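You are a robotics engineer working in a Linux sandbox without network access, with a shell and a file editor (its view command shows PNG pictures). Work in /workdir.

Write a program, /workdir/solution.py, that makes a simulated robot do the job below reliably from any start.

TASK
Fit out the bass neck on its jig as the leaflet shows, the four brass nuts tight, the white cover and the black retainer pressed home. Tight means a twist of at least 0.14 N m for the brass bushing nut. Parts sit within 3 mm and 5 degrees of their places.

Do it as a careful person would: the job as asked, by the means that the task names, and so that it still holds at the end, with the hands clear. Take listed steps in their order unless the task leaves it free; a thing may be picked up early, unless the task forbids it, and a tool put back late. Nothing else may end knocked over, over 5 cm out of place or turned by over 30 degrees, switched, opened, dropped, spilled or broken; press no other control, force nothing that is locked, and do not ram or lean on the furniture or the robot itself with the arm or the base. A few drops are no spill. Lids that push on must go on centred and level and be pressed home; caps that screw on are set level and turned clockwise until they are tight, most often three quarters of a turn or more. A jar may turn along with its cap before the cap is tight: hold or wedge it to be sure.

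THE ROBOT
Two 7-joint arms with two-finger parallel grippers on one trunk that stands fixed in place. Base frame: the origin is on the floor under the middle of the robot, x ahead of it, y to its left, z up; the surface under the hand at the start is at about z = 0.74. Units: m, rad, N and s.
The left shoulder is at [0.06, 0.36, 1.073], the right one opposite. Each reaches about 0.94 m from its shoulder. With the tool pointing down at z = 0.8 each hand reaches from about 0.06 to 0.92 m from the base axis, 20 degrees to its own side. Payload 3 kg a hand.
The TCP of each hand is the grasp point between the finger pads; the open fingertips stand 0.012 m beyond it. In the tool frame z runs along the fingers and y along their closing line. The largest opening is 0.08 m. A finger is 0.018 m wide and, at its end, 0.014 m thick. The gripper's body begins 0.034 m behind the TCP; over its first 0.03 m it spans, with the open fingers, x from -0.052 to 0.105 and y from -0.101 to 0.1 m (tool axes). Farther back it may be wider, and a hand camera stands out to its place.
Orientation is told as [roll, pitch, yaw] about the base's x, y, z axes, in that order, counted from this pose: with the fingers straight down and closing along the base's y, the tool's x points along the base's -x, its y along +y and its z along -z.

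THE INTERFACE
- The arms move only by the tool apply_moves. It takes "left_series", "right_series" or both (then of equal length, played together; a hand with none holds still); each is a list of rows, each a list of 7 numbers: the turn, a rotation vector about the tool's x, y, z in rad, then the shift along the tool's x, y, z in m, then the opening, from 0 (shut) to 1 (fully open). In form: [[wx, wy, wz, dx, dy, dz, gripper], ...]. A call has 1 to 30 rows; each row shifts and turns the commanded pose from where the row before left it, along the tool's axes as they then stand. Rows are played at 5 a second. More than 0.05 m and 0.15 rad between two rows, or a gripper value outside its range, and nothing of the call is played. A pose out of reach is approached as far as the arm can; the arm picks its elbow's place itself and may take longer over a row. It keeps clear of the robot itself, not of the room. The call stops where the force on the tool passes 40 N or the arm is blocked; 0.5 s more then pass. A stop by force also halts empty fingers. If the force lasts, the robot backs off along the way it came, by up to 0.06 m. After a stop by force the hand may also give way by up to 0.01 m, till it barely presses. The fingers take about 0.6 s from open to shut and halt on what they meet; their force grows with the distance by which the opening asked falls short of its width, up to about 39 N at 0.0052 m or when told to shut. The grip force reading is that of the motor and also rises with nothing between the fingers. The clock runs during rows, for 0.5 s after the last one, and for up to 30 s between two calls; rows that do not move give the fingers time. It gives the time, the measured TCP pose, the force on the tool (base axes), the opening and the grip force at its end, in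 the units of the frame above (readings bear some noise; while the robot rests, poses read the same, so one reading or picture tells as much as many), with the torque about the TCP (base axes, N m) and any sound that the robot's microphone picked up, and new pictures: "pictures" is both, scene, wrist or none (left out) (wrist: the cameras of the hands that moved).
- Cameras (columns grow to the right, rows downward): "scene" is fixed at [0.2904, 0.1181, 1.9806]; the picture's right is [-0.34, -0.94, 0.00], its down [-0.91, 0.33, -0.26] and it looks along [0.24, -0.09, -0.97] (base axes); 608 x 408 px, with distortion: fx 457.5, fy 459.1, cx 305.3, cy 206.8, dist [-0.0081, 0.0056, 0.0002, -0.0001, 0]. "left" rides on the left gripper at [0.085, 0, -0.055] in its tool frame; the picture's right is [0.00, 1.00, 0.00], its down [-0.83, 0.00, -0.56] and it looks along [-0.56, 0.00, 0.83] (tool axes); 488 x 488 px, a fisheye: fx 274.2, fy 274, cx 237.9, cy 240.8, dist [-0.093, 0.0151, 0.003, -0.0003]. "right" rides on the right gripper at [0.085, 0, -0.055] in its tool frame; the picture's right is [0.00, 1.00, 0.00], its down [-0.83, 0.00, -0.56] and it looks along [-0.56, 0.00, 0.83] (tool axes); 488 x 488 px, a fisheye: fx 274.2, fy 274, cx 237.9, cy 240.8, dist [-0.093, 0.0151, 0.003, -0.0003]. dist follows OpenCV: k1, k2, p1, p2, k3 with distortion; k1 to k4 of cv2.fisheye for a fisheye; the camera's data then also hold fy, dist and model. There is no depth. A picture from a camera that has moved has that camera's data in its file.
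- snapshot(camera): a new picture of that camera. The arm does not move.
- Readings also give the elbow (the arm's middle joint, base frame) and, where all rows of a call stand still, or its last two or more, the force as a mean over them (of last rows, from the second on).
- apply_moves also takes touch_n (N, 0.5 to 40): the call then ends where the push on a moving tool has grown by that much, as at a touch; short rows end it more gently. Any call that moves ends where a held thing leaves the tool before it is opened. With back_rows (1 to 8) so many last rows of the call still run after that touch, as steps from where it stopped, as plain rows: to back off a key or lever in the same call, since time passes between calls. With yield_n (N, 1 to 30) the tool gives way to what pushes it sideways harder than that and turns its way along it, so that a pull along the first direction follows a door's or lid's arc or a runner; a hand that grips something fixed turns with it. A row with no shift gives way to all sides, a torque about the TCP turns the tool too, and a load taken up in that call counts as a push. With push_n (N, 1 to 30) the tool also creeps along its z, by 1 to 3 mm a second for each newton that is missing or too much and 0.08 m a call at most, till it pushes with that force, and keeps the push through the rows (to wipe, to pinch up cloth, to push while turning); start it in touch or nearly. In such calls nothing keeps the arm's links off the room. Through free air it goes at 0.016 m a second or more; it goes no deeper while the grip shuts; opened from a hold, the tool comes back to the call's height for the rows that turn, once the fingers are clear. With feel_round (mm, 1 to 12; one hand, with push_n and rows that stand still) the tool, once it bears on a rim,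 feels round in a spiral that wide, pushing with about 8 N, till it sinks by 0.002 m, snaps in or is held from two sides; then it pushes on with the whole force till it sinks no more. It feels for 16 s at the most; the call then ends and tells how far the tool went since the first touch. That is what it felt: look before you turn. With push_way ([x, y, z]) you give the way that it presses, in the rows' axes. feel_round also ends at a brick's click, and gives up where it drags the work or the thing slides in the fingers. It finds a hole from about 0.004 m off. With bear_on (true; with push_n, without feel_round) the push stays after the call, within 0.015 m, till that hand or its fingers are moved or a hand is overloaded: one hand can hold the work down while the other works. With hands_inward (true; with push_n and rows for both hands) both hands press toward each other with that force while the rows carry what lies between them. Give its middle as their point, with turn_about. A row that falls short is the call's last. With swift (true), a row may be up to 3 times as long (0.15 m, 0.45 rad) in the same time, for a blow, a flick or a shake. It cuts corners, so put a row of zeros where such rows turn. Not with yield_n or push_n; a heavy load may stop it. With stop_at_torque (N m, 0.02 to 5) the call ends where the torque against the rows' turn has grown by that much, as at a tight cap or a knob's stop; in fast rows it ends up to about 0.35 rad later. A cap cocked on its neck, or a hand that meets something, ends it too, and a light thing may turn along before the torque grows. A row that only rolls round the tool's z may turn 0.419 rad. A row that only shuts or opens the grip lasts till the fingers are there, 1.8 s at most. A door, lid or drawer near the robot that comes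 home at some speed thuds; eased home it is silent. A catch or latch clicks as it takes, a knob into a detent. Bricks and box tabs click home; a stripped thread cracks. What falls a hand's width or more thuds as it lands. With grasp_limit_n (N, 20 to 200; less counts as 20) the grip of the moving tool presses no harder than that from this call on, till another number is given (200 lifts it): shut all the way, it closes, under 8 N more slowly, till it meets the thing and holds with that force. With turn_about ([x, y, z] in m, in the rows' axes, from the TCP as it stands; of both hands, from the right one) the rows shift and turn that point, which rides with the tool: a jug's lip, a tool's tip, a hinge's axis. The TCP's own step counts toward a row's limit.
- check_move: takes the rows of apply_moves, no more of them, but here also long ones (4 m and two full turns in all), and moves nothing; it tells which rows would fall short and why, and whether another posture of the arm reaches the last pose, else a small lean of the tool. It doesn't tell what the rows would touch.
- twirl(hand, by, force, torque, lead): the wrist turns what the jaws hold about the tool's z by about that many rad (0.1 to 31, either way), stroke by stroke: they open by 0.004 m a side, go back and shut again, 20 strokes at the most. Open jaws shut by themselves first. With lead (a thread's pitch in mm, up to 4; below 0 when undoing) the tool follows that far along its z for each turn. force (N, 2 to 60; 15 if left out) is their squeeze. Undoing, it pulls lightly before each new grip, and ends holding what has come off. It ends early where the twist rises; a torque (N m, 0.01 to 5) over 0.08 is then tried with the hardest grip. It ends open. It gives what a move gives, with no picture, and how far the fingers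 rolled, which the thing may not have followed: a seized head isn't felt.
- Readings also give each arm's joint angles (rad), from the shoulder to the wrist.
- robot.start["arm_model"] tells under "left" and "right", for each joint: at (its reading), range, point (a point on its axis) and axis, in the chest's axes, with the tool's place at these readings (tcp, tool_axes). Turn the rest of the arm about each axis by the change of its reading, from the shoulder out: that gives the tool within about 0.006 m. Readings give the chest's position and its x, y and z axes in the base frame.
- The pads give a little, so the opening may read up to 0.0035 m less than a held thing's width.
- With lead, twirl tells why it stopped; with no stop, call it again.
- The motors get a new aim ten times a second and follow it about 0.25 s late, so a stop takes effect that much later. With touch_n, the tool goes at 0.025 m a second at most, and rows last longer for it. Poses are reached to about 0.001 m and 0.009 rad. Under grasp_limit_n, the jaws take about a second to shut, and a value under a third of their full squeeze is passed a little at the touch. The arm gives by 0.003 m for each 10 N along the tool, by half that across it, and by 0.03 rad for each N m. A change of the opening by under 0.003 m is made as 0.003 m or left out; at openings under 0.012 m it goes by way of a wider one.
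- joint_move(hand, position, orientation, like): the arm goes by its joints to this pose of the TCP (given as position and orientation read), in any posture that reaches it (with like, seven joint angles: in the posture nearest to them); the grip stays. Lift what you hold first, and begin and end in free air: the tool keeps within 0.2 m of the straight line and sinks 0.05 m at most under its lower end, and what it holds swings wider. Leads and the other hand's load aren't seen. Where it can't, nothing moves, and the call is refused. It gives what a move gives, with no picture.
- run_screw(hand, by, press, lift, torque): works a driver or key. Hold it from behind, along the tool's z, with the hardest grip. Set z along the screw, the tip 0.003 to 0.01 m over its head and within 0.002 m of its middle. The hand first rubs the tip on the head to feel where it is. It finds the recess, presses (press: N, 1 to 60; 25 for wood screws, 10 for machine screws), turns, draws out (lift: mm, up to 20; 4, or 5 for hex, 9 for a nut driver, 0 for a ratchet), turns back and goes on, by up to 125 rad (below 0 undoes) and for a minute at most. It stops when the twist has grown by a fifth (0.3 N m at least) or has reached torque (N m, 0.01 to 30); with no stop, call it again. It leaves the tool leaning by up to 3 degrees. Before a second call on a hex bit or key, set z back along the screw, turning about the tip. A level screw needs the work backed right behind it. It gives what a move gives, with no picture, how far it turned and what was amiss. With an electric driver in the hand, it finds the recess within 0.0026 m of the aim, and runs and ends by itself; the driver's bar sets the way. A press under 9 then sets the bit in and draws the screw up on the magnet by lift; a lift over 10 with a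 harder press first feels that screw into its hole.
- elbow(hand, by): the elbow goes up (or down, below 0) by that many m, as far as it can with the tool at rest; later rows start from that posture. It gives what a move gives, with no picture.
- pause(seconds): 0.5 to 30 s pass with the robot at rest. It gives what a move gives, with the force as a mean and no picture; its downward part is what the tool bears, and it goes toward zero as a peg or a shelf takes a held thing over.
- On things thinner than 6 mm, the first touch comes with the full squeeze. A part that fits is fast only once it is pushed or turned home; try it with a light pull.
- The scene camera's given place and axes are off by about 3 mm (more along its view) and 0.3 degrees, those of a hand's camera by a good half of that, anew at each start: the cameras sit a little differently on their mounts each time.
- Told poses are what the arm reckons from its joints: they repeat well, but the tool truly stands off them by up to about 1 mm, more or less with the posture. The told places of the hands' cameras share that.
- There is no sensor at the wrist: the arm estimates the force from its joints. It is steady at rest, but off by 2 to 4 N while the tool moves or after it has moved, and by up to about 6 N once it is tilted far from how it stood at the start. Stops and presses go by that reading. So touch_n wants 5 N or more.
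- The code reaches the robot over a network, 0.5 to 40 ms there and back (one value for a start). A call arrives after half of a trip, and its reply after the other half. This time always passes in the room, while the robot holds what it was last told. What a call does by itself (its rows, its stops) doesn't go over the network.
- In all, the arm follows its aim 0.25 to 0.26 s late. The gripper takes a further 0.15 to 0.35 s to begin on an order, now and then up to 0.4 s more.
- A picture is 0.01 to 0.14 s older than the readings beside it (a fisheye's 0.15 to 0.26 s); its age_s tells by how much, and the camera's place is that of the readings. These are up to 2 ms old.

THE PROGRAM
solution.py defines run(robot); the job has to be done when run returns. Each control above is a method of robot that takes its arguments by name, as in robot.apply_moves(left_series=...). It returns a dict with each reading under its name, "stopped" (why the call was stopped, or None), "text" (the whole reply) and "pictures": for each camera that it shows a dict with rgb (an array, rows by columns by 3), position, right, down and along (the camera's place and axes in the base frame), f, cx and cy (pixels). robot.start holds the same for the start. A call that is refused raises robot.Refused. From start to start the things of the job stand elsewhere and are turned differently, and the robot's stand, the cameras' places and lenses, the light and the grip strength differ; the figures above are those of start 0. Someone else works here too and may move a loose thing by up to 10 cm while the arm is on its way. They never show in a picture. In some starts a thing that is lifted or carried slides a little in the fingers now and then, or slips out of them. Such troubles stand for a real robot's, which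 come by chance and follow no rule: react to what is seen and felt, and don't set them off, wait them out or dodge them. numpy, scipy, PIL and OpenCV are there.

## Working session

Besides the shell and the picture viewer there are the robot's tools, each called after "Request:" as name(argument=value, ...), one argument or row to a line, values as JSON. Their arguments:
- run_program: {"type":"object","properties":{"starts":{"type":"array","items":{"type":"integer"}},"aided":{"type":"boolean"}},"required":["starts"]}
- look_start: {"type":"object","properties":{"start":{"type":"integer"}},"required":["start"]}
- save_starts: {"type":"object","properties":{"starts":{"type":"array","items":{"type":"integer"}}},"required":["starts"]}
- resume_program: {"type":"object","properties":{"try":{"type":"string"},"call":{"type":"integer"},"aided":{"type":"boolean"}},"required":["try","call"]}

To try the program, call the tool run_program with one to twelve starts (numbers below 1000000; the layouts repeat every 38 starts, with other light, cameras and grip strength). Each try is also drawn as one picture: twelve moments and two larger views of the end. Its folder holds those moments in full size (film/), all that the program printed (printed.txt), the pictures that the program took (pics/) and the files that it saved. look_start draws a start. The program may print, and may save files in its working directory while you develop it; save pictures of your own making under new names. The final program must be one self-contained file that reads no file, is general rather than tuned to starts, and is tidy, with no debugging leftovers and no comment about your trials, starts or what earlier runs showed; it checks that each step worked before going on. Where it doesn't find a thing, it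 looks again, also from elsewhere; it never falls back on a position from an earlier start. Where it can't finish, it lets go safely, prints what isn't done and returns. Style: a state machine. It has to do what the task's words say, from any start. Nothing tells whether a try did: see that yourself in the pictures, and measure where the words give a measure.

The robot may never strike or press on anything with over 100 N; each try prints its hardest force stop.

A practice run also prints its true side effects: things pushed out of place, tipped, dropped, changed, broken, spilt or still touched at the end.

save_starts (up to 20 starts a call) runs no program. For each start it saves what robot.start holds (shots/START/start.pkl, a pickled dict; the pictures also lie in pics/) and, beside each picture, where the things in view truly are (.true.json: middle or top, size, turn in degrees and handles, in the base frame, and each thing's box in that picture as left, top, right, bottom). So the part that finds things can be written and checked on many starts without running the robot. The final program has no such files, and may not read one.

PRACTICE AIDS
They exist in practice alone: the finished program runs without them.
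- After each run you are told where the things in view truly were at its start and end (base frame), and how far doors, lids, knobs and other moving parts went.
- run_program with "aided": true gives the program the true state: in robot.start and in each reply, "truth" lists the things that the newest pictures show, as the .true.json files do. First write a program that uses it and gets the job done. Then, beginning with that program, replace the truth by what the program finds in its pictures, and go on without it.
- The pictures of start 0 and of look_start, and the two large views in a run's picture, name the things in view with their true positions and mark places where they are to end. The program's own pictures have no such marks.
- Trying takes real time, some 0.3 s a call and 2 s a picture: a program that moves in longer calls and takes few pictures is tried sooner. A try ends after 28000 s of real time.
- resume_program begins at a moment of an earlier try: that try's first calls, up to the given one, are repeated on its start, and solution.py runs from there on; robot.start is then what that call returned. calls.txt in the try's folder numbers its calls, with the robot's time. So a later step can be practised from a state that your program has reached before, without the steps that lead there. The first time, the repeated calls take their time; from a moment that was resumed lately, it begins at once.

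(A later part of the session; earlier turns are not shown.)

```bash
cd /workdir && cat src/e_scene.py dev/harness.py dev/lib.py dev/t1.py dev/x0.py dev/x7.py dev/build.sh dev/tr.py
```

```text
# ---------------------------------------------------------------- the bench as a map

GREY, WOOD, PAINT, CLUTTER = range(4)


class Terrain:
    """The highest point over each square millimetre of the bench, and what sort of surface lies there."""

    CORNER, SIZE = np.array([0.1, -0.9]), (1200, 1900)

    def __init__(self):
        self.height, self.surface = np.full(self.SIZE, TABLE, np.float32), np.full(self.SIZE, GREY, np.uint8)

    def cells(self, points):
        index = np.rint((points[..., :2] - self.CORNER) / MM).astype(int)
        return np.clip(index[..., 0], 0, self.SIZE[0] - 1), np.clip(index[..., 1], 0, self.SIZE[1] - 1)

    def at(self, points):
        return self.height[self.cells(points)]

    def add(self, shape, place, surface=CLUTTER):
        for corners in shape.solids:
            points = apply(place, corners)
            rows, columns = self.cells(points)
            window = np.s_[rows.min():rows.max() + 1, columns.min():columns.max() + 1]
            mask = np.zeros(self.height[window].shape, np.uint8)
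            cv2.fillConvexPoly(mask, cv2.convexHull(np.c_[columns - columns.min(), rows - rows.min()].astype(np.int32)), 1)
            raised = (mask > 0) & (self.height[window] < points[:, 2].max())
            self.height[window][raised], self.surface[window][raised] = points[:, 2].max(), surface

    def grown(self, margin):
        """The same map with everything wider by the margin."""
        other, size = copy.copy(self), 2 * round(margin / MM) + 1
        other.height = cv2.dilate(self.height, cv2.getStructuringElement(cv2.MORPH_ELLIPSE, (size, size)))
        return other

    def hides(self, points, eye):
        ways, hidden = unit(eye - points), np.zeros(len(points), bool)
        for step in (2, 4, 6, 9, 12, 16, 21, 27, 34, 42, 52, 64, 80, 100, 130, 170):
            on_way = points + ways * step * MM
            hidden |= on_way[:, 2] < self.at(on_way) - 1 * MM
        return hidden


class Plan:
    """A grid over the bench on which pictures are laid as if they had been taken from straight above."""

    def __init__(self, low, high, cell):
        self.cell = cell
        self.flat = np.stack(np.meshgrid(*(np.arange(a, b, cell) for a, b in zip(low, high)), indexing="ij"), -1)

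    def tones(self, picture, height, terrain=None, farthest=0.6):
        """The picture's tones at each cell, and how well the picture shows that cell (0: not at all)."""
        points = np.dstack([self.flat, np.broadcast_to(height, self.flat.shape[:2])])
        distance = np.linalg.norm(points - picture.eye, axis=-1)
        seen = (distance < farthest) & (picture.eye[2] - points[..., 2] > 0.45 * distance)
        pixels = picture.project(points[seen])
        good = picture.shows(points[seen], pixels)
        if terrain:
            good &= ~terrain.hides(points[seen], picture.eye)
        seen[seen] = good
        tones = np.zeros(points.shape, np.float32)
        if good.any():
            tones[seen] = picture.sample(pixels[good], picture.tones)
        return tones, seen * (0.2 / distance) ** 2

    def blend(self, pictures, height):
        """The tones of all pictures together, and where any of them shows the bench."""
        tones, weights = (np.array(part) for part in zip(*(self.tones(picture, height) for picture in pictures)))
        return (tones * weights[..., None]).sum(0) / (weights.sum(0)[..., None] + 1e-9), weights.sum(0) > 0

    def disc(self, radius):
        size = 2 * round(radius / self.cell) + 1
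        return cv2.getStructuringElement(cv2.MORPH_ELLIPSE, (size, size))

    def patch(self, mask, closing, opening):
        """The places of the largest patch in the mask, once gaps are closed and thin bits taken off."""
        mask = cv2.morphologyEx(mask.astype(np.uint8), cv2.MORPH_CLOSE, self.disc(closing))
        labels, count = ndimage.label(cv2.morphologyEx(mask, cv2.MORPH_OPEN, self.disc(opening)))
        return self.flat[labels == 1 + np.bincount(labels.ravel())[1:].argmax()] if count else self.flat[:0, 0]


WHOLE_BENCH = Plan((0.2, -0.7), (1.15, 0.7), 3 * MM)


def table_tint(rgb):
    """The table's colour in a picture from high above, in which it is the commonest dark thing."""
    colours = cv2.blur(rgb.astype(np.float32), (5, 5))[100:300, 100:380].reshape(-1, 3) + 10
    return np.median(colours[colours.sum(1) < np.median(colours.sum(1))], 0) * 1.15


def frame_round(places, height):
    """The pose of the least rectangle round the places, with x along its length and to the robot's right."""
    middle, (length, width), angle = cv2.minAreaRect((places / MM).astype(np.float32))
    yaw = math.radians(angle if length > width else angle + 90)
    return pose([middle[0] * MM, middle[1] * MM, height], yaw=wrap(yaw + math.pi / 2, math.pi) - math.pi / 2)


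def spot_plate(pictures):
    """The rough pose of the jig's green plate, or None."""
    tones, _ = WHOLE_BENCH.blend(pictures, PLATE_TOP)
    places = WHOLE_BENCH.patch((tones[..., 2] > 0.14) & (tones[..., 1] < 0.35), 18 * MM, 12 * MM)
    return frame_round(places, PLATE_TOP) if len(places) > 400 else None


def best_fit(shape, guesses, pictures, loose, least):
    """The pose of the best supported fit from any of the guesses, or None."""
    fits = [fit(shape, guess, pictures, loose, (10, 8, 6, 4, 3, 2, 1.5)) for guess in guesses]
    best = max(fits, key=lambda one: one.support * (one.count > 50))
    return best.place if best.support > least and best.count > 50 else None


def nearest(pictures, spot, count):
    """Those of the pictures that show the spot best."""
    showing = [picture for picture in pictures if picture.shows(spot[None])[0]]
    return sorted(showing, key=lambda picture: np.linalg.norm(picture.eye - spot))[:count]


def find_neck(pictures):
    """The neck's pose, from its pink headstock, or None."""
    for height in (TABLE + 14 * MM, HEAD_TOP, HEAD_TOP + 20 * MM):
        tones, _ = WHOLE_BENCH.blend(pictures, height)
        places = WHOLE_BENCH.patch(tones[..., 2] < -0.22, 9 * MM, 12 * MM)
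        if len(places) > 500:
            rough = frame_round(places, height)
            guesses = [rough @ pose(yaw=yaw) @ pose([x * MM, 0, 0]) for yaw in (0, math.pi) for x in (4, 12)]
            neck = best_fit(HEAD, guesses, nearest(pictures, rough[:3, 3], 3), slack(6, 4, 2, 3), 0.35)
            if neck is not None:
                return neck
    return None


def find_board(pictures, jig):
    """The pose of the wooden parts board, or None."""
    tones, _ = WHOLE_BENCH.blend(pictures, BOARD_TOP)
    beside = apply(inverse(jig), np.dstack([WHOLE_BENCH.flat, tones[..., 0]]))[..., 0] > 85 * MM
    places = WHOLE_BENCH.patch(beside & (tones[..., 1] > 0.35) & (tones[..., 2] > -0.15), 3 * MM, 21 * MM)
    if len(places) < 1500:
        return None
    rough = frame_round(places, BOARD_TOP)
    return best_fit(BOARD, [rough, rough @ pose(yaw=math.pi)], nearest(pictures, rough[:3, 3], 5), slack(6, 0.5, 0, 3), 0.3)


def find_leaflet(pictures, jig):
    """The pose of the leaflet that leans behind the jig, from its white foot; at the worst, close behind the jig."""
    tones, _ = WHOLE_BENCH.blend(pictures, TABLE)
    behind = apply(inverse(jig), np.dstack([WHOLE_BENCH.flat, tones[..., 0]]))[..., 1] > 80 * MM
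    places = WHOLE_BENCH.patch(behind & (tones[..., 0] > 0.9) & (tones[..., 1] < 0.35), 0, 6 * MM)
    if len(places) < 500:
        return pose(apply(jig, [0.2, 0.11, TABLE - PLATE_TOP]), jig[:3, :3])
    ys = np.unique(places[:, 1])
    xs = np.array([places[places[:, 1] == y, 0].min() for y in ys])
    lines = [(np.abs(xs - slope * (ys - y) - x) < 4 * MM) for slope in np.arange(-0.3, 0.31, 0.015) for x, y in zip(xs[::4], ys[::4])]
    foot = max(lines, key=np.sum)
    slope, x = np.polyfit(ys[foot], xs[foot], 1)
    return pose([x + slope * ys[foot].min() - 2 * MM, ys[foot].min(), TABLE], yaw=-math.pi / 2 - math.atan(slope))


def find_table(pictures):
    """The least and greatest x and y of the dark table top."""
    tones, seen = WHOLE_BENCH.blend(pictures, TABLE)
    places = WHOLE_BENCH.patch(seen & (tones[..., 0] < 0.25) & (tones[..., 1] < 0.25), 0, 9 * MM)
    return np.percentile(places, 0.3, 0), np.percentile(places, 99.7, 0)


# ================= dev harness =================
import pickle, os, sys, time, io, traceback, json
class Proxy:
    def __init__(s, robot, n=0):
        s._r = robot; s.start = robot.start; s.n = n; s.truth = robot.start.get('truth'); s.verbose = False; s.t = robot.start.get('t', 0)
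    def __getattr__(s, name):
        f = getattr(s._r, name)
        def call(**k):
            r = f(**k); s.n += 1
            if r.get('truth'): s.truth = r['truth']
            s.t = r.get('t', s.t)
            with open('log.txt', 'a') as o:
                kk = {a: (b if not a.endswith('series') else f'{len(b)} rows sum {np.sum(b, 0)[:6].round(4).tolist()} g={b[-1][6]:.3f}') for a, b in k.items() if a != 'pictures'}
                side = 'left' if ('left_series' in k or k.get('hand') == 'left') else 'right'
                extra = ' '.join(f"{x}={r[side + '_' + x]}" for x in ('position', 'orientation', 'force', 'torque', 'width', 'grasp_force') if side + '_' + x in r)
                notes = ' | '.join(l for l in r['text'].split('\n') if not l.startswith(('left_', 'right_', 'chest', 't:', 'truth')) and 'joints allow' not in l)
                o.write(f"{s.n} t={s.t} {name} {kk} -> stop={r.get('stopped')} {extra} :: {notes[:400]}\n")
            return r
        return call
_look = Hand.look
def _saving_look(self, *a, **k):
    p = _look(self, *a, **k); d = dict(p.__dict__); d['rgb'] = p.rgb.astype(np.uint8)
    d = {x: y for x, y in d.items() if x in ('rgb', 'focal', 'centre', 'bend', 'told', 'place', 'tool', 'width')}
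    d['truth'] = self.rig.robot.truth; d['side'] = self.side
    pickle.dump(d, open(f'p{self.rig.robot.n:04d}_{self.side}.pkl', 'wb')); p.n = self.rig.robot.n
    return p
Hand.look = _saving_look
def fmt(T): return f"{(T[:3,3]*1e3).round(2).tolist()} {np.degrees(turn_vector(T)).round(2).tolist()}"
def mmdeg(s): return f"{(s[:3]*1e3).round(2).tolist()} {np.degrees(s[3:]).round(2).tolist()}"
_G = globals()
class _P(pickle.Pickler):
    def persistent_id(s, o):
        if isinstance(o, Proxy): return ('robot', None)
        if isinstance(o, type) and _G.get(o.__name__) is o and o.__module__ == _G['__name__']: return ('g', o.__name__)
        if type(o).__module__ == _G['__name__'] and type(o).__name__ in ('Shape', 'Kind'):
            for k, v in _G.items():
                if v is o and k.isupper(): return ('g', k)
def save_state(obj, robot, tag=''):
    with open(f'state_{robot.n:04d}_{tag}.pkl', 'wb') as f: _P(f).dump((robot.n, obj))
def load_state(path, robot):
    class U(pickle.Unpickler):
        def persistent_load(s, p): return robot if p[0] == 'robot' else _G[p[1]]
    n, obj = U(open(path, 'rb')).load(); robot.n = n
    return obj
def true_pose(t):
    c = np.array(t['centre']); y = math.radians(t['yaw']); n = t['name']
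    if n == 'machine head': T = pose(c, yaw=y + math.pi / 2) @ pose([-.023, 0, -.027])
    elif n == 'bass neck': T = pose(c, yaw=y) @ pose([.2935, 0, .001])
    else: T = pose(c, yaw=y + (math.pi / 2 if 'bone' in n else 0)) @ pose([0, 0, -{'headstock washer': .00075, 'bone string nut': .0056, 'brass bushing nut': .004, 'truss rod cover': .005, 'round string retainer': .01}[n]])
    return T
def find_state(robot):
    import glob
    best = None; k = json.loads(state_key(robot.start))
    for f in sorted(glob.glob('/workdir/runs/*/state_*.pkl'), key=os.path.getmtime, reverse=True):
        m = f[:-4] + '.key'
        if not os.path.exists(m): continue
        q = json.loads(open(m).read()); d = abs(q[0] - k[0]) / 1000 + np.abs(np.array(q[1:]) - np.array(k[1:])).max()
        if best is None or d < best[0] - 1e-9: best = (d, f)
    print('resume', k, best)
    if best and best[0] < .004: return load_state(best[1], robot)
def state_key(r): return json.dumps([r.get('t'), r.get('right_position'), r.get('left_position')])
def checkpoint(obj, rig, tag):
    r = rig.reading = rig.robot.pause(seconds=0.5); save_state(obj, rig.robot, tag)
    open(f'state_{rig.robot.n:04d}_{tag}.key', 'w').write(state_key(r))
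"""loads the src parts into one namespace for offline work"""
import sys,glob,pickle,os
sys.path.insert(0,'/workdir/dev')
for _f in sorted(glob.glob('/workdir/src/*.py')): exec(compile(open(_f).read(),_f,'exec'))
from v import sheet
def ori2R(o): return Rotation.from_euler('xyz',o).as_matrix()@FINGERS_DOWN
def P(f,mount=None):
    import re
    d=pickle.load(open(f,'rb'))
    if 'told' in d:
        p=Picture.__new__(Picture); p.__dict__.update(d); p.rgb=p.rgb.astype(np.float32)
        p.tool=p.told@inverse(CAMERA_SEAT)
        if mount is not None: p.place=p.told@mount
    else:
        p=Picture(d,0.08,np.eye(4) if mount is None else mount,None); p.truth=d.get('truth')
    p.name=f
    return p
def PP(g,mount=None): return [P(f,mount) for f in sorted(glob.glob('/workdir/runs/'+g))]
def gam(im,g=0.6): return (255*(np.clip(im,0,255)/255.)**g).astype(np.uint8)
def zoom(p,at,half,n=400,things=(),g=.7,blockers=()):
    at=np.array(at,float); a=at-p.eye; d=np.linalg.norm(a); a/=d
    r=-p.place[:3,0]; r=unit(r-a*(r@a)); dn=np.cross(a,r)
    t=(np.arange(n)+.5)/n*2-1; X,Y=np.meshgrid(t*half,t*half)
    im=gam(p.sample(p.project(at+X[...,None]*r+Y[...,None]*dn),how=cv2.INTER_CUBIC)[...,::-1],g).copy()
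    for S,T in things:
        idx,_,_=visible_edges(S,T,p,blockers); Q=apply(T,S.points[idx])-p.eye; Q=Q/(Q@a)[:,None]*d
        for q in Q: cv2.circle(im,(int((q@r/half+1)/2*n),int((q@dn/half+1)/2*n)),1,(0,0,255),-1)
    return im
def ortho(p,T,half,res=0.00025,grid=0.01,g=0.7):
    hx,hy=(half,half) if np.isscalar(half) else half
    a=np.arange(-hx,hx,res)+res/2; b=np.arange(hy,-hy,-res)-res/2; A,B=np.meshgrid(a,b)
    im=gam(p.sample(p.project(apply(T,np.stack([A,B,0*A],-1))),how=cv2.INTER_CUBIC)[...,::-1],g).copy()
    if grid:
        for x in np.arange(-int(hx/grid),int(hx/grid)+1)*grid:
            for y in np.arange(-int(hy/grid),int(hy/grid)+1)*grid:
                cv2.circle(im,(int(round((x+hx)/res-.5)),int(round((hy-y)/res-.5))),3 if abs(x)+abs(y)<1e-9 else 1,(0,255,255),-1)
    return im
def show(ims,cols,name='a'): cv2.imwrite(f'/workdir/view/{name}.png',sheet(ims,cols))
def fmt(T): return f"{(T[:3,3]*1e3).round(2).tolist()} {np.degrees(turn_vector(T)).round(2).tolist()}"
def fitpar(make,par,Ts,views,free,dof=slack(3,3,0,3),reaches=(3,2,1.5,1.5),blockers=()):
    """shape parameters + one pose per group of views"""
    par=dict(par); Ts=list(Ts); use=np.nonzero(dof>0)[0]
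    for reach in reaches:
        S=make(par); D=[]
        for k in free:
            p2=dict(par); p2[k]+=1e-4; D.append((make(p2).points-S.points)/1e-4)
        A=[];b=[];w=[]
        for gi,(T,vs) in enumerate(zip(Ts,views)):
            for v in vs:
                idx,px,n=visible_edges(S,T,v,blockers)
                if not len(idx): continue
                off,cl=nearest_edges(v,px,n,reach); pts=apply(T,S.points[idx])
                pull=np.stack([((v.project(pts+1e-5*a)-px)*n).sum(1)/1e-5 for a in np.eye(3)],1)
                J=np.zeros((len(idx),len(free)+len(use)*len(Ts)))
                for j,d in enumerate(D): J[:,j]=((d[idx]@T[:3,:3].T)*pull).sum(1)
                J[:,len(free)+gi*len(use):][:,:len(use)]=np.c_[pull,np.cross(pts-T[:3,3],pull)][:,use]*dof[use]
                A.append(J);b.append(off);w.append(cl)
        A,b,w=map(np.concatenate,(A,b,w)); x=np.zeros(A.shape[1])
        for wd in (reach,.5*reach,.3*reach,.3*reach,.3*reach):
            W=w/(1+((b-A@x)/wd)**2); x=np.linalg.solve(A.T@(W[:,None]*A)+np.eye(len(x))*2,A.T@(W*b))
        for j,k in enumerate(free): par[k]+=x[j]
        for gi in range(len(Ts)):
            st=np.zeros(6); st[use]=x[len(free)+gi*len(use):][:len(use)]*dof[use]; Ts[gi]=nudged(Ts[gi],st)
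    print({k:round(float(v),2) for k,v in par.items()},'support',np.mean(w*np.exp(-((b-A@x)/.9)**2)).round(3))
    return par,Ts
def cal(g,G,n=None):
    V=PP(g,np.eye(4)); G,m=calibrate(V if n is None else V[n],G); return G,m
_C={}
def data(s):
    """calibrated pictures, plate and start truth of a data run"""
    f=f'/workdir/dev/cal{s}.pkl'
    V=[v for v in PP(f'018_start{s}/p0*right.pkl',np.eye(4))]
    if not os.path.exists(f):
        import re,ast
        t=open(f'/workdir/runs/018_start{s}/printed.txt').read(); a=[ast.literal_eval(x) for x in re.findall(r'\[[^\]]*\]',t.split('\n')[0])]
        pickle.dump((pose(np.array(a[0])*MM,turn(np.radians(a[1]))),pose(np.array(a[2])*MM,turn(np.radians(a[3])))),open(f,'wb'))
    G,m=pickle.load(open(f,'rb'))
    tint=table_tint(V[0].rgb)
    for v in V: v.place=v.told@m; v.tint=tint
    from tr import truth
    T=truth(s)
    if s==2: V=V[:-5]
    return V,G,T
STARTS=(2,9,10,12,15,18,19,20,21,24,25,32)
from lib import *
import time
ims=[]
for s in STARTS:
    V,G,T=data(s); S=V[:12]; t0=time.time()
    P0=spot_plate(V[:1]); N=find_neck(S); B=find_board(S,G); Lf=find_leaflet([V[0]]+V[6:12],G); tb=find_table([V[0]]+V[6:12])
    tn=[t for t in T if t['name']=='bass neck'][0]; TN=pose(tn['centre'],yaw=math.radians(tn['yaw']))@pose([.2935,0,.001])
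    print(s,'plate',(step_between(G,P0)[[0,1,5]]*[1e3,1e3,57]).round(1),'neck',None if N is None else (step_between(TN,N)*np.r_[[1e3]*3,[57]*3]).round(1),'board',None if B is None else fmt(inverse(G)@B),'leaf',fmt(inverse(G)@Lf),'tab',(tb[0]-G[:2,3]).round(3),(tb[1]-G[:2,3]).round(3),round(time.time()-t0,1))
    pickle.dump((N,B,Lf,tb),open(f'/workdir/dev/st{s}.pkl','wb'))
    to,_=WHOLE_BENCH.blend([V[0]]+V[6:12],TABLE); im=np.clip(np.dstack([to[...,0]-to[...,1]/2,to[...,0]+to[...,2],to[...,0]+to[...,1]/2])*90+70,0,255).astype(np.uint8)
    px=lambda Q:((Q[:,:2]-[.2,-.7])/.003)[:,::-1].astype(np.int32)
    for Sh,X in ((NECK,N),(BOARD,B),(LEAFLET,Lf),(JIG_BASE,G)):
        if X is not None: cv2.polylines(im,[px(apply(X,Sh.solids[0][:len(Sh.solids[0])//2]))],True,(0,0,255))
    a=px(np.array(tb)); cv2.rectangle(im,tuple(a[0].tolist()),tuple(a[1].tolist()),(0,255,0)); ims.append(im[::-1,::-1].copy())
show(ims,3)
TINT={}
def rough_plate(p,side='right'):
    im=p.rgb+10; im/=TINT.setdefault(side,np.median(im[100:300,100:380].reshape(-1,3),0))
    m=(np.log(im[...,1]/im[...,0])>0.2)&(np.log(im[...,1]/im[...,2])>0.08)
    m=cv2.morphologyEx(m.astype(np.uint8),cv2.MORPH_OPEN,np.ones((2,2)))
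    v,u=np.nonzero(m); Q=p.on_level(np.c_[u,v],PLATE_TOP); G=np.median(Q,0); Q=Q[np.linalg.norm(Q-G,axis=1)<.085]
    c,_,_=cv2.minAreaRect(Q[:,:2].astype(np.float32)*1000)
    return pose([c[0]/1000,c[1]/1000,PLATE_TOP],yaw=-math.pi/2)
def settle(h,T,tol=0.35e-3,atol=0.004,n=5):
    for i in range(n):
        e=step_between(h.pose,T)
        if np.linalg.norm(e[:3])<tol and np.linalg.norm(e[3:])<atol: break
        h.go(nudged(h.aim,e*0.7))
    print('  settle',i,mmdeg(step_between(T,h.pose)))
def calib(h,G):
    V=[]
    for yaw,pitch,d in ((0,.3,.17),(-h.sign*1.57,0.2,.15),(-h.sign*2.6,0.0,.17),(h.sign*1.2,.2,.15),(0,-0.1,.15)):
        ok=h.go(camera_on(G[:3,3],d,yaw,pitch)); V.append(h.look())
        if len(V)==1: G=rough_plate(V[0],h.side)
    G,h.mount=calibrate(V,G); print(h.side,'plate',fmt(G),'mount',fmt(h.mount))
    return G
def things(robot,name): return [true_pose(t) for t in robot.all if t['name']==name]
def best_yaw(h,place,yaws):
    return min(yaws,key=lambda y:abs(h.wrist(pose(place,pointing(y)))))
def land(h,T,tol=0.3e-3,n=6):
    """re-approach till within tol sideways"""
    off=np.zeros(6); errs=[]
    aim=T
    for i in range(n):
        if i: h.go(nudged(aim,np.r_[.002,.002,.003,0,0,0]))
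        h.go(aim); p=h.look(); e=step_between(T,p.tool)
        if np.linalg.norm(e[:2])<tol and np.linalg.norm(e[3:])<.008: break
        errs.append(step_between(aim,p.tool)); aim=nudged(T,-np.mean(errs,0))
    print('   land',i,mmdeg(e)); return p
def fresh(robot,name,near):
    c=[true_pose(t) for t in robot.truth if t['name']==name]
    return min(c,key=lambda T:np.linalg.norm(T[:2,3]-near[:2,3]))
def heading(T): return yaw_of(T[:3,:3]@FINGERS_DOWN)
def travel(h,T,z=.87):
    if h.aim[2,3]<z-.003: h.go(pose([*h.aim[:2,3],z],h.aim[:3,:3]))
    h.go(pose([*T[:2,3],max(z,T[2,3])],T[:3,:3]))
    if T[2,3]<z: h.go(T,.15)
def say(h,tag): print('   ',tag,fmt(h.pose)[:28],'F',h.read('force'),'w',h.width,h.read('grasp_force'),(h.rig.reading['stopped'] or '')[:60],[l for l in h.rig.reading['text'].split('\n') if l.startswith(('sound','heard','feel','felt','note'))])
def do_mh(robot,R,G):
    for M,(px,py) in zip(things(robot,'machine head'),POSTS):
        goal=G@pose([px*MM,py*MM,POCKET_FLOOR-PLATE_TOP],yaw=math.copysign(math.pi/2,py))
        R.opening=.04
        for k in range(2):
            dy=wrap(yaw_of(goal)-yaw_of(M))
            def cost(y): return max(abs(R.wrist(pose(M[:3,3],pointing(y)))),abs(R.wrist(pose(goal[:3,3],pointing(y+dy)))))
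            y=min((yaw_of(M)+k*math.pi/2 for k in range(4)),key=cost)
            travel(R,pose([*M[:2,3],.83],pointing(y))); p=R.look(); M2=fresh(robot,'machine head',M)
            if gap(M,M2)[0]<.003: break
            M=M2
        f=fit(MACHINE_HEAD,M,[p],slack(3,0,0,4)); print('MH',mmdeg(step_between(M,f.place)),round(f.support,2),'rel yaw',round(math.degrees(wrap(y-yaw_of(M))))); M=f.place
        T=pose(M[:3,3]+UP*.029,pointing(y)); R.go(T,.1); p=R.look()
        R.set_opening(0); held=inverse(p.tool)@M; held[1,3]=0
        travel(R,shifted(goal@inverse(held),UP*.009))
        p=land(R,shifted(goal@inverse(held),UP*.009),.5e-3); f=fit(MACHINE_HEAD,held,[p.from_tool()],slack(1.5,.3,0,3)); print('   in hand',mmdeg(step_between(held,f.place)),round(f.support,2))
        ok=R.go(shifted(R.aim,-UP*.013),.02,touch_n=7); e=step_between(goal,R.pose@held); print('   down',ok,mmdeg(e))
        if e[2]>.002:
            rig=R.rig; rig.play({R:[R.still()]*3},push_n=8,feel_round=3); R.aim=R.pose; print('   feel',mmdeg(step_between(goal,R.pose@held)),rig.reading['text'].split('\n')[0][:300])
        R.set_opening(.024); R.go(shifted(R.aim,UP*.06),.12)
        f=fit(MACHINE_HEAD,goal,[R.look()],slack(2,0,0,4),blockers=[(PLATE,G)]); print('   placed',mmdeg(step_between(goal,f.place)),round(f.support,2))
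POST=Shape([(disc(13.8),0,7.2),(disc(9.2),7.2,24.3)],creases=False)
def notes(rig): return ' | '.join(l for l in rig.reading['text'].split('\n') if not l.startswith(('left_','right_','chest','t:','truth')) and 'joints allow' not in l)[:400]
def posts_on(N): return [(POST,N@pose([x*MM,y*MM,0])) for x,y in POSTS]
def pick(robot,h,S,name,M,yaws,dz,w,sl=slack(3,0,0,4),hover=.06):
    for k in range(2):
        y=yaws(M); h.opening=w
        travel(h,pose(M[:3,3]+UP*hover,pointing(y))); p=h.look(); M2=fresh(robot,name,M)
        if gap(M,M2)[0]<.004: break
        M=M2
    f=fit(S,M,[p],sl); print(name,mmdeg(step_between(M,f.place)),round(f.support,2)); M=f.place
    T=pose(M[:3,3]+UP*dz,pointing(y)); h.go(T,.08); p=h.look(); print('   at',mmdeg(step_between(T,p.tool)))
    h.set_opening(0); held=inverse(p.tool)@M; held[1,3]=0; say(h,'closed')
    h.go(shifted(h.aim,UP*.03),.05)
    f=fit(S,held,[h.look().from_tool()],slack(1.5,.2,0,3)); print('   in hand',mmdeg(step_between(held,f.place)),round(f.support,2),h.width)
    return held
def aim_at(h,N,S,held,spot,y,hover=.06):
    T=pose(spot+UP*hover,pointing(y)); travel(h,T); p=h.look()
    f=fit(HEAD,N,[p],slack(1.5,0,0,.3),(3,2,1.5),posts_on(N)+[(S,p.tool@held)]); print('   head',mmdeg(step_between(N,f.place)),round(f.support,2),f.count)
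    g=fit(S,held,[p.from_tool()],slack(1.5,.2,0,3)); print('   in hand',mmdeg(step_between(held,g.place)),round(g.support,2),h.width)
    return f.place,p
def clamp(h,T,m=.03):
    for _ in range(40):
        if h.spare_reach(T)>m: break
        T=shifted(T,-.005*unit((T[:3,3]-h.shoulder)*[1,1,0]))
    return T
def run(robot):
    robot=Proxy(robot); rig=Rig(robot); R,L=rig.right,rig.left; al=robot.truth
    rig.go({L:pose([.45,.5,1.05],pointing()),R:pose([.5,-.15,1.10],pointing(0,.15))})
    G=rough_plate(R.look()); G=calib(R,G); g=G[:3,3]*[1,1,0]+UP*TABLE
    for dx,dy,yaw in ((-.1,.05,0),(-.1,-.15,0),(-.1,-.35,0),(.12,-.35,1.6),(.12,-.17,2.6),(.1,.03,2.6)):
        ok=R.go(clamp(R,camera_on(g+[dx,dy,0],.26,yaw,.35))); R.look()
        if not ok: print('short',dx,dy,rig.reading['stopped'])
    for t in al:
        if t['name'][:4] in('bone','trus','roun') or t['tilt']>3:
            c=np.array(t['centre']); b=R.bearing(c); near=c[0]>g[0]+.05 and c[1]>g[1]-.3
            for yaw in ((b-1.,b,b+1.) if near else (b-1.2,b+.8,b+2.9)):
                T=clamp(R,camera_on(c,.15,yaw,.1)); ok=R.follow([shifted(T,UP*.03),T]); R.look()
                if not ok: print('short',t['name'],rig.reading['stopped'])
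    if abs(g[0]-.615)<.01 and abs(g[1]+.026)<.01:
        R.go(pose([.45,-.2,1.0],pointing(0))); L.go(pose([.45,.25,1.0],pointing(0)))
        H=np.array([.42,0,.97]); A=pose(H,pointing(math.pi/2,-math.pi/2)); B=pose(H,turn([-math.pi/2,0,0])@pointing(0))
        R.opening=.04;L.opening=.03
        print(rig.go({R:A,L:B@pose([0,0,-.15])}),R.read('joint angles'),L.read('joint angles')); L.look(); R.look()
        for d in (.06,.02,.01,0,-.005):
            print(d,L.go(B@pose([0,0,-d]),.05),mmdeg(step_between(B,L.pose)),mmdeg(step_between(A,R.pose)),L.read('force'),notes(rig))
            if d in(.06,0): L.look(); R.look()
        L.go(B@pose([0,0,-.2])); print(L.go(pose([.45,.25,1.0],pointing(0))),R.go(pose([.45,-.1,.97],pointing(0))))
        R.opening=.08
        for yaw in (0,1.57):
            R.go(pose([.45,-.1,.97],pointing(yaw)))
            print(L.go(camera_on(np.array([.45,-.1,1.02]),.25,-1.57,-.9))); L.look(); print('R',R.look().tool.tolist())
#!/bin/bash
# build.sh [dev files...] -> solution.py
cd /workdir; cat src/*.py > solution.py
if [ $# -gt 0 ]; then cat dev/harness.py >> solution.py; for f in "$@"; do cat dev/$f >> solution.py; done; fi
python3 -m py_compile solution.py && wc -l solution.py
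import json,collections
def truth(s):
    best=None
    for c in ('scene','left','right'):
        t=json.load(open(f'/workdir/shots/{s}/pics/000_{c}.true.json'))['things']
        if best is None or len(t)>len(best): best=t
    return best
if __name__=='__main__':
  for n in ('bass neck','bone string nut','truss rod cover','round string retainer'):
    print(n)
    for s in range(40):
        for t in truth(s):
            if t['name']==n: print(' ',s,t['centre'],t['yaw'],t['tilt'],t['foot_top_z'],[k for k in t if k not in('name','centre','size','yaw','tilt','foot_top_z','box')], len(truth(s)))
```

View /workdir/view/a.png

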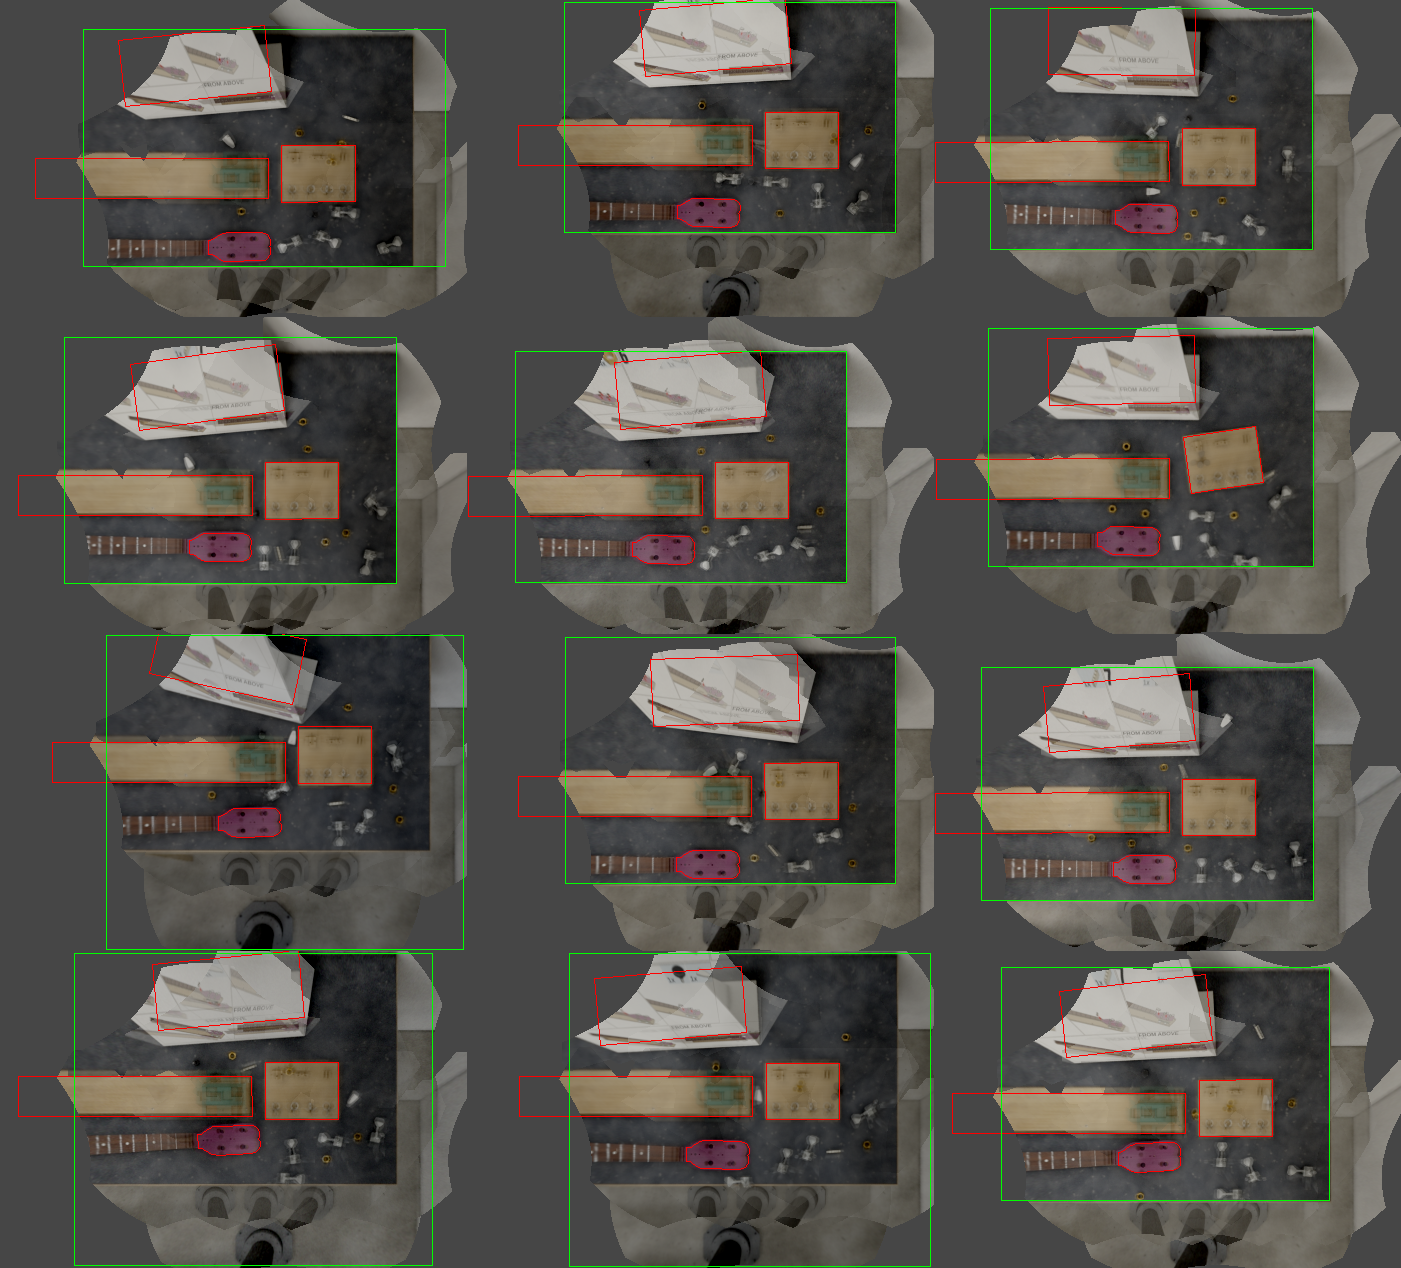

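```bash
cd /workdir && cat dev/v.py && ls runs runs/018_start2 && cat shots/0/pics/000_scene.true.json | head -c 2500 && cat dev/x6.py dev/x5.py
```

```text
import sys,pickle,glob,cv2,numpy as np
# usage: v.py out cols scale files...
def sheet(ims,cols):
    h=max(i.shape[0] for i in ims); w=max(i.shape[1] for i in ims)
    ims=[cv2.copyMakeBorder(i,0,h-i.shape[0],0,w-i.shape[1],cv2.BORDER_CONSTANT) for i in ims]
    while len(ims)%cols: ims.append(np.zeros_like(ims[0]))
    return np.vstack([np.hstack(ims[i:i+cols]) for i in range(0,len(ims),cols)])
if __name__=='__main__':
    out,cols,sc=sys.argv[1],int(sys.argv[2]),float(sys.argv[3]); ims=[]
    for f in sys.argv[4:]:
        im=pickle.load(open(f,'rb'))['rgb'][...,::-1] if f.endswith('pkl') else cv2.imread(f)
        if im.shape[0]==im.shape[1]: im=im[::-1,::-1]
        im=cv2.resize(im,None,fx=sc,fy=sc,interpolation=cv2.INTER_CUBIC)
        cv2.putText(im,f.split('/')[-1],(5,15),0,0.45,(0,255,255),1)
        ims.append(im)
    cv2.imwrite('/workdir/view/'+out+'.png',sheet(ims,cols))
runs:
002_start1
004_start0
005_start9
006_start0
006_start10
006_start12
006_start15
006_start19
006_start2
006_start20
006_start21
006_start24
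006_start27
006_start3
006_start35
007_start5
007_start7
008_start5
008_start7
009_start5
010_start5
011_start7
012_start4
012_start5
012_start7
013_start5
014_start5
015_start5
016_start5
017_start5
018_start10
018_start12
018_start15
018_start18
018_start19
018_start2
018_start20
018_start21
018_start24
018_start25
018_start32
018_start9

runs/018_start2:
calls.txt
film
film.png
log.txt
p0002_right.pkl
p0004_right.pkl
p0006_right.pkl
p0008_right.pkl
p0010_right.pkl
p0012_right.pkl
p0014_right.pkl
p0016_right.pkl
p0018_right.pkl
p0020_right.pkl
p0022_right.pkl
p0024_right.pkl
p0026_right.pkl
p0028_right.pkl
p0030_right.pkl
p0032_right.pkl
p0034_right.pkl
p0036_right.pkl
p0038_right.pkl
p0040_right.pkl
p0042_right.pkl
p0044_right.pkl
p0046_right.pkl
p0048_right.pkl
p0052_left.pkl
p0053_right.pkl
p0055_left.pkl
p0056_right.pkl
p0060_left.pkl
p0061_right.pkl
p0068_left.pkl
p0069_right.pkl
p0072_left.pkl
p0073_right.pkl
pics
printed.txt
solution.py
{"time_s": 0.0, "things": [{"name": "machine head", "centre": [0.501, -0.208, 0.767], "size": [0.029, 0.07, 0.054], "yaw": -87.0, "tilt": 0, "foot_top_z": [0.74, 0.794], "box": [381, 199, 400, 226]}, {"name": "machine head", "centre": [0.472, -0.301, 0.767], "size": [0.029, 0.07, 0.054], "yaw": -86.0, "tilt": 0, "foot_top_z": [0.74, 0.794], "box": [416, 199, 435, 225]}, {"name": "machine head", "centre": [0.5, -0.118, 0.767], "size": [0.029, 0.07, 0.054], "yaw": 25.0, "tilt": 0, "foot_top_z": [0.74, 0.794], "box": [349, 212, 372, 235]}, {"name": "machine head", "centre": [0.538, -0.465, 0.767], "size": [0.029, 0.07, 0.054], "yaw": -166.0, "tilt": 0, "foot_top_z": [0.74, 0.794], "box": [456, 168, 472, 182]}, {"name": "bass neck", "centre": [0.479, 0.312, 0.753], "size": [0.747, 0.083, 0.026], "yaw": -92.0, "tilt": 0, "foot_top_z":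 [0.74, 0.766], "box": [69, 230, 344, 339]}, {"name": "headstock washer", "centre": [0.646, -0.203, 0.757], "size": [0.023, 0.023, 0.002], "yaw": -102.0, "tilt": 0, "foot_top_z": [0.756, 0.758], "box": [365, 161, 373, 169]}, {"name": "headstock washer", "centre": [0.635, -0.254, 0.757], "size": [0.023, 0.023, 0.002], "yaw": -102.0, "tilt": 0, "foot_top_z": [0.756, 0.758], "box": [384, 159, 392, 167]}, {"name": "headstock washer", "centre": [0.624, -0.305, 0.757], "size": [0.023, 0.023, 0.002], "yaw": -102.0, "tilt": 0, "foot_top_z": [0.756, 0.758], "box": [402, 156, 410, 165]}, {"name": "headstock washer", "centre": [0.614, -0.356, 0.757], "size": [0.023, 0.023, 0.002], "yaw": -102.0, "tilt": 0, "foot_top_z": [0.756, 0.758], "box": [419, 154, 427, 162]}, {"name": "bone string nut", "centre": [0.787, -0.286, 0.75], "size": [0.005, 0.04, 0.012], "yaw": -128.0, "tilt": 14, "foot_top_z": [0.74, 0.76], "box": [375, 108, 380, 121]}, {"name": "brass bushing nut", "centre": [0.425, -0.097, 0.744], "size": [0.019, 0.022, 0.008], "yaw": 16.0, "tilt": 0, "foot_top_z": [0.74, 0.748]}, {"name": "brass bushing nut", "centre": [0.49, -0.345, 0.744], "size": [0.019, 0.022, 0.008], "yaw": -77.0, "tilt": 0, "foot_top_z": [0.74, 0.748], "box": [432, 196, 441, 204]}, {"name": "brass bushing nut", "centre": [0.565, -0.137, 0.744], "size": [0.019, 0.022, 0.008], "yaw": 156.0, "tilt": 0, "foot_top_z": [0.74, 0.748], "box": [354, 196, 362, 204]}, {"name": "brass bushing nut", "centre": [0.71, -0.13, 0.744], "size": [0.019, 0.022, 0.008], "yaw": 101.0, "tilt": 0, "foot_top_z": [0.74, 0.748], "box": [333, 152, 341, 159]}, {"name": "truss rod cover", "centredef tr(robot,name): return [(t['centre'],t['yaw'],t['tilt']) for t in robot.truth if name in t['name'] and t['centre'][2]>.78]
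def run(robot):
    robot=Proxy(robot); rig,G,robot.all=find_state(robot); R,L=rig.right,rig.left
    N=G@pose([0,0,HEAD_TOP-PLATE_TOP])
    Z=lambda g,w=0,dz=0:[0,0,w,0,0,dz,g]
    R.go(shifted(R.aim,-UP*.05),.1)
    rig.play({R:[Z(.375,-.1),Z(.375,.1),Z(.375),Z(.375)]}); print('base',R.read('orientation')[2],R.read('torque'))
    R.set_opening(0)
    for i in range(30):
        rig.play({R:[Z(0,.04)]+[Z(0)]*2}); a=(R.read('orientation')[2],R.read('torque')[2],R.width,notes(rig)[38:]); 
        if i%2: rig.robot.snapshot(camera='right')
        print('  turn',a,[t[1] for t in tr(robot,'brass')],[t[1] for t in tr(robot,'machine')],[t[1] for t in tr(robot,'neck')])
        if abs(a[1])>1.2: break
    R.set_opening(.03); R.aim=R.pose; R.go(shifted(R.aim,UP*.05),.1)
    # bone
    B=things(robot,'bone string nut')[0]; B=fresh(robot,'bone string nut',B)
    held=pick(robot,R,BONE,'bone string nut',B,lambda M:wrap(yaw_of(M)+math.pi/2,math.pi)+math.pi/2,.0183,.02)
    y=yaw_of(N); axes=pointing(0)
    goal=N@pose([SLOT_X*MM,0,SLOT_FLOOR*MM],yaw=math.pi/2)
    if abs(R.wrist(goal@inverse(held)))>2: goal=goal@pose(yaw=math.pi)
    T=goal@inverse(held); travel(R,shifted(T,UP*.04)); p=R.look()
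    f=fit(HEAD,N,[p],slack(1.5,0,0,.3),(3,2,1.5),posts_on(N)+[(BONE,p.tool@held)]); print('   head',mmdeg(step_between(N,f.place)),round(f.support,2),f.count)
    g=fit(BONE,held,[p.from_tool()],slack(1.5,.2,0,1)); print('   in hand',mmdeg(step_between(held,g.place)),round(g.support,2),R.width)
    T=f.place@inverse(N)@T
    land(R,shifted(T,UP*.009),.3e-3)
    ok=R.go(shifted(R.aim,-UP*.012),.02,touch_n=7); print('   down',ok,mmdeg(step_between(T,R.pose)),R.width); R.look()
    if step_between(T,R.pose)[2]>.002:
        rig.play({R:[R.still()]*3},push_n=8,feel_round=2); R.aim=R.pose; print('   feel',mmdeg(step_between(T,R.pose)),notes(rig))
    R.set_opening(.012); R.go(shifted(R.aim,UP*.04),.1); R.look(); print(tr(robot,'bone'))
    checkpoint((rig,G,robot.all),rig,'bone'); print(robot.n)
    # retainer
    B=things(robot,'round string retainer')[0]
    held=pick(robot,R,RETAINER,'round string retainer',B,lambda M:0,.024,.034)
    N1,p=aim_at(R,N,RETAINER,held,N[:3,3],0,.07); goal=N1@pose([0,0,-.008])
    T=pose(goal[:3,3]-pointing(0)@held[:3,3],pointing(0))
    land(R,shifted(T,UP*.011),.3e-3)
    ok=R.go(shifted(R.aim,-UP*.014),.02,touch_n=6); print('   down',ok,mmdeg(step_between(T,R.pose)),R.width,notes(rig)); R.look(); print(tr(robot,'retainer'))
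    rig.play({R:[R.still()]*3},push_n=15,feel_round=2); R.aim=R.pose; print('   feel',mmdeg(step_between(T,R.pose)),notes(rig)); R.look(); print(tr(robot,'retainer'))
    R.set_opening(.026); R.go(shifted(R.aim,UP*.025),.1); R.look(); R.set_opening(0); print(tr(robot,'retainer'))
    for F in (10,20,30):
        R.go(shifted(R.aim,-UP*.03),.02,touch_n=F); say(R,f'press {F}'); print(notes(rig)); R.go(shifted(R.pose,UP*.005),.05); R.look(); print(tr(robot,'retainer'))
    # cover
    B=things(robot,'truss rod cover')[0]
    held=pick(robot,R,COVER,'truss rod cover',B,lambda M:wrap(yaw_of(M),math.pi),.0165,.034)
    goal=N@pose([COVER_X*MM,0,-.0066])
    T=goal@inverse(held); travel(R,shifted(T,UP*.045)); p=R.look()
    f=fit(HEAD,N,[p],slack(1.5,0,0,.3),(3,2,1.5),posts_on(N)+[(COVER,p.tool@held)]); print('   head',mmdeg(step_between(N,f.place)),round(f.support,2),f.count)
    g=fit(COVER,held,[p.from_tool()],slack(1.5,.5,2,3)); print('   in hand',mmdeg(step_between(held,g.place)),round(g.support,2),R.width)
    T=f.place@inverse(N)@goal@inverse(g.place)
    land(R,shifted(T,UP*.009),.3e-3)
    ok=R.go(shifted(R.aim,-UP*.012),.02,touch_n=6); print('   down',ok,mmdeg(step_between(T,R.pose)),R.width,notes(rig)); R.look(); print(tr(robot,'cover'))
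    checkpoint((rig,G,robot.all),rig,'cover'); print(robot.n)
    rig.play({R:[R.still()]*3},push_n=12,feel_round=2); R.aim=R.pose; print('   feel',mmdeg(step_between(T,R.pose)),notes(rig)); R.look(); print(tr(robot,'cover'))
    R.set_opening(.028); R.go(shifted(R.aim,UP*.015),.1); R.look(); R.set_opening(0); print(tr(robot,'cover'))
    for F in (10,20,30):
        R.go(shifted(R.aim,-UP*.03),.02,touch_n=F); say(R,f'press {F}'); print(notes(rig)); R.go(shifted(R.pose,UP*.005),.05); R.look(); print(tr(robot,'cover'))
    R.go(shifted(R.aim,UP*.05),.1); R.look()
def tr(robot,name): return [(t['centre'],t['yaw'],t['tilt']) for t in robot.truth if name in t['name'] and t['centre'][2]>.78]
def run(robot):
    robot=Proxy(robot); rig,G,robot.all=find_state(robot); R,L=rig.right,rig.left
    N=G@pose([0,0,HEAD_TOP-PLATE_TOP]); print(robot.truth[0])
    Z=lambda g,w=0,dz=0:[0,0,w,0,0,dz,g]
    w0=R.wrist(R.pose); print('wrist',w0,R.read('joint angles')); z0=R.pose[2,3]
    op=.027/.08
    back=int((2.7-w0)/(math.pi/3))*math.pi/3; n=math.ceil(back/.41)
    rig.play({R:[Z(op)]+[Z(op,-back/n)]*n+[Z(op),Z(0)]}); say(R,'wound'); print(R.read('joint angles'))
    S=5*math.pi/3 if w0+back-5*math.pi/3>-2.8 else 4*math.pi/3; print('stroke',S)
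    for i in range(6):
        t0=rig.reading['t']
        rig.play({R:[Z(0,S/13)]*13},stop_at_torque=.15); say(R,'turned'); print('     ',R.read('torque'),R.read('joint angles')[6],rig.reading['t']-t0)
        rig.play({R:[Z(op),Z(op,0,S/6.283*.001)]+[Z(op,-S/13)]*13+[Z(op),Z(0)]}); say(R,'back'); R.look(); print('     ',tr(robot,'brass'),rig.reading['t']-t0)
    rig.play({R:[Z(0,back/2/8)]*8},stop_at_torque=.1);say(R,'turned')
    for i in range(3):
        t0=rig.reading['t']; rig.call('twirl',hand='right',by=9,lead=1.0,torque=.2); R.aim=R.pose; print('   twirl',fmt(R.pose),R.width,R.read('torque'),rig.reading['t']-t0,rig.reading['stopped'],notes(rig)); txt=notes(rig); R.look(); print(tr(robot,'brass'))
        if 'rolled: 9' not in txt and 'rolled: 8.9' not in txt: break
    R.set_opening(0); rig.call('pause',seconds=.5); print('closed',R.width,R.read('torque'))
    for i in range(4):
        rig.play({R:[Z(0,.012)]+[Z(0)]*3}); print('  turn',R.read('orientation')[2],R.read('torque'),R.width)
        if abs(R.read('torque')[2])>.2: break
    R.look(); print(tr(robot,'brass'))
    R.set_opening(.03); R.aim=R.pose; R.go(shifted(R.aim,UP*.05),.1)
    checkpoint((rig,G,robot.all),rig,'tight'); print(robot.n)
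    # flat washer
    W=[true_pose(t) for t in robot.truth if 'washer' in t['name'] and abs(t['centre'][0]-.559)<.005][0]; W[2,3]=HEAD_TOP
    R.opening=.03; travel(R,pose(W[:3,3]+UP*.05,pointing(0))); R.go(pose(W[:3,3]+UP*.017,pointing(0)),.1)
    R.go(shifted(R.aim,-UP*.01),.02,touch_n=6); say(R,'touch'); R.look()
    R.set_opening(0); say(R,'closed'); R.look(); R.go(shifted(R.aim,UP*.04),.05); say(R,'lifted'); R.look(); print(tr(robot,'washer'))
```

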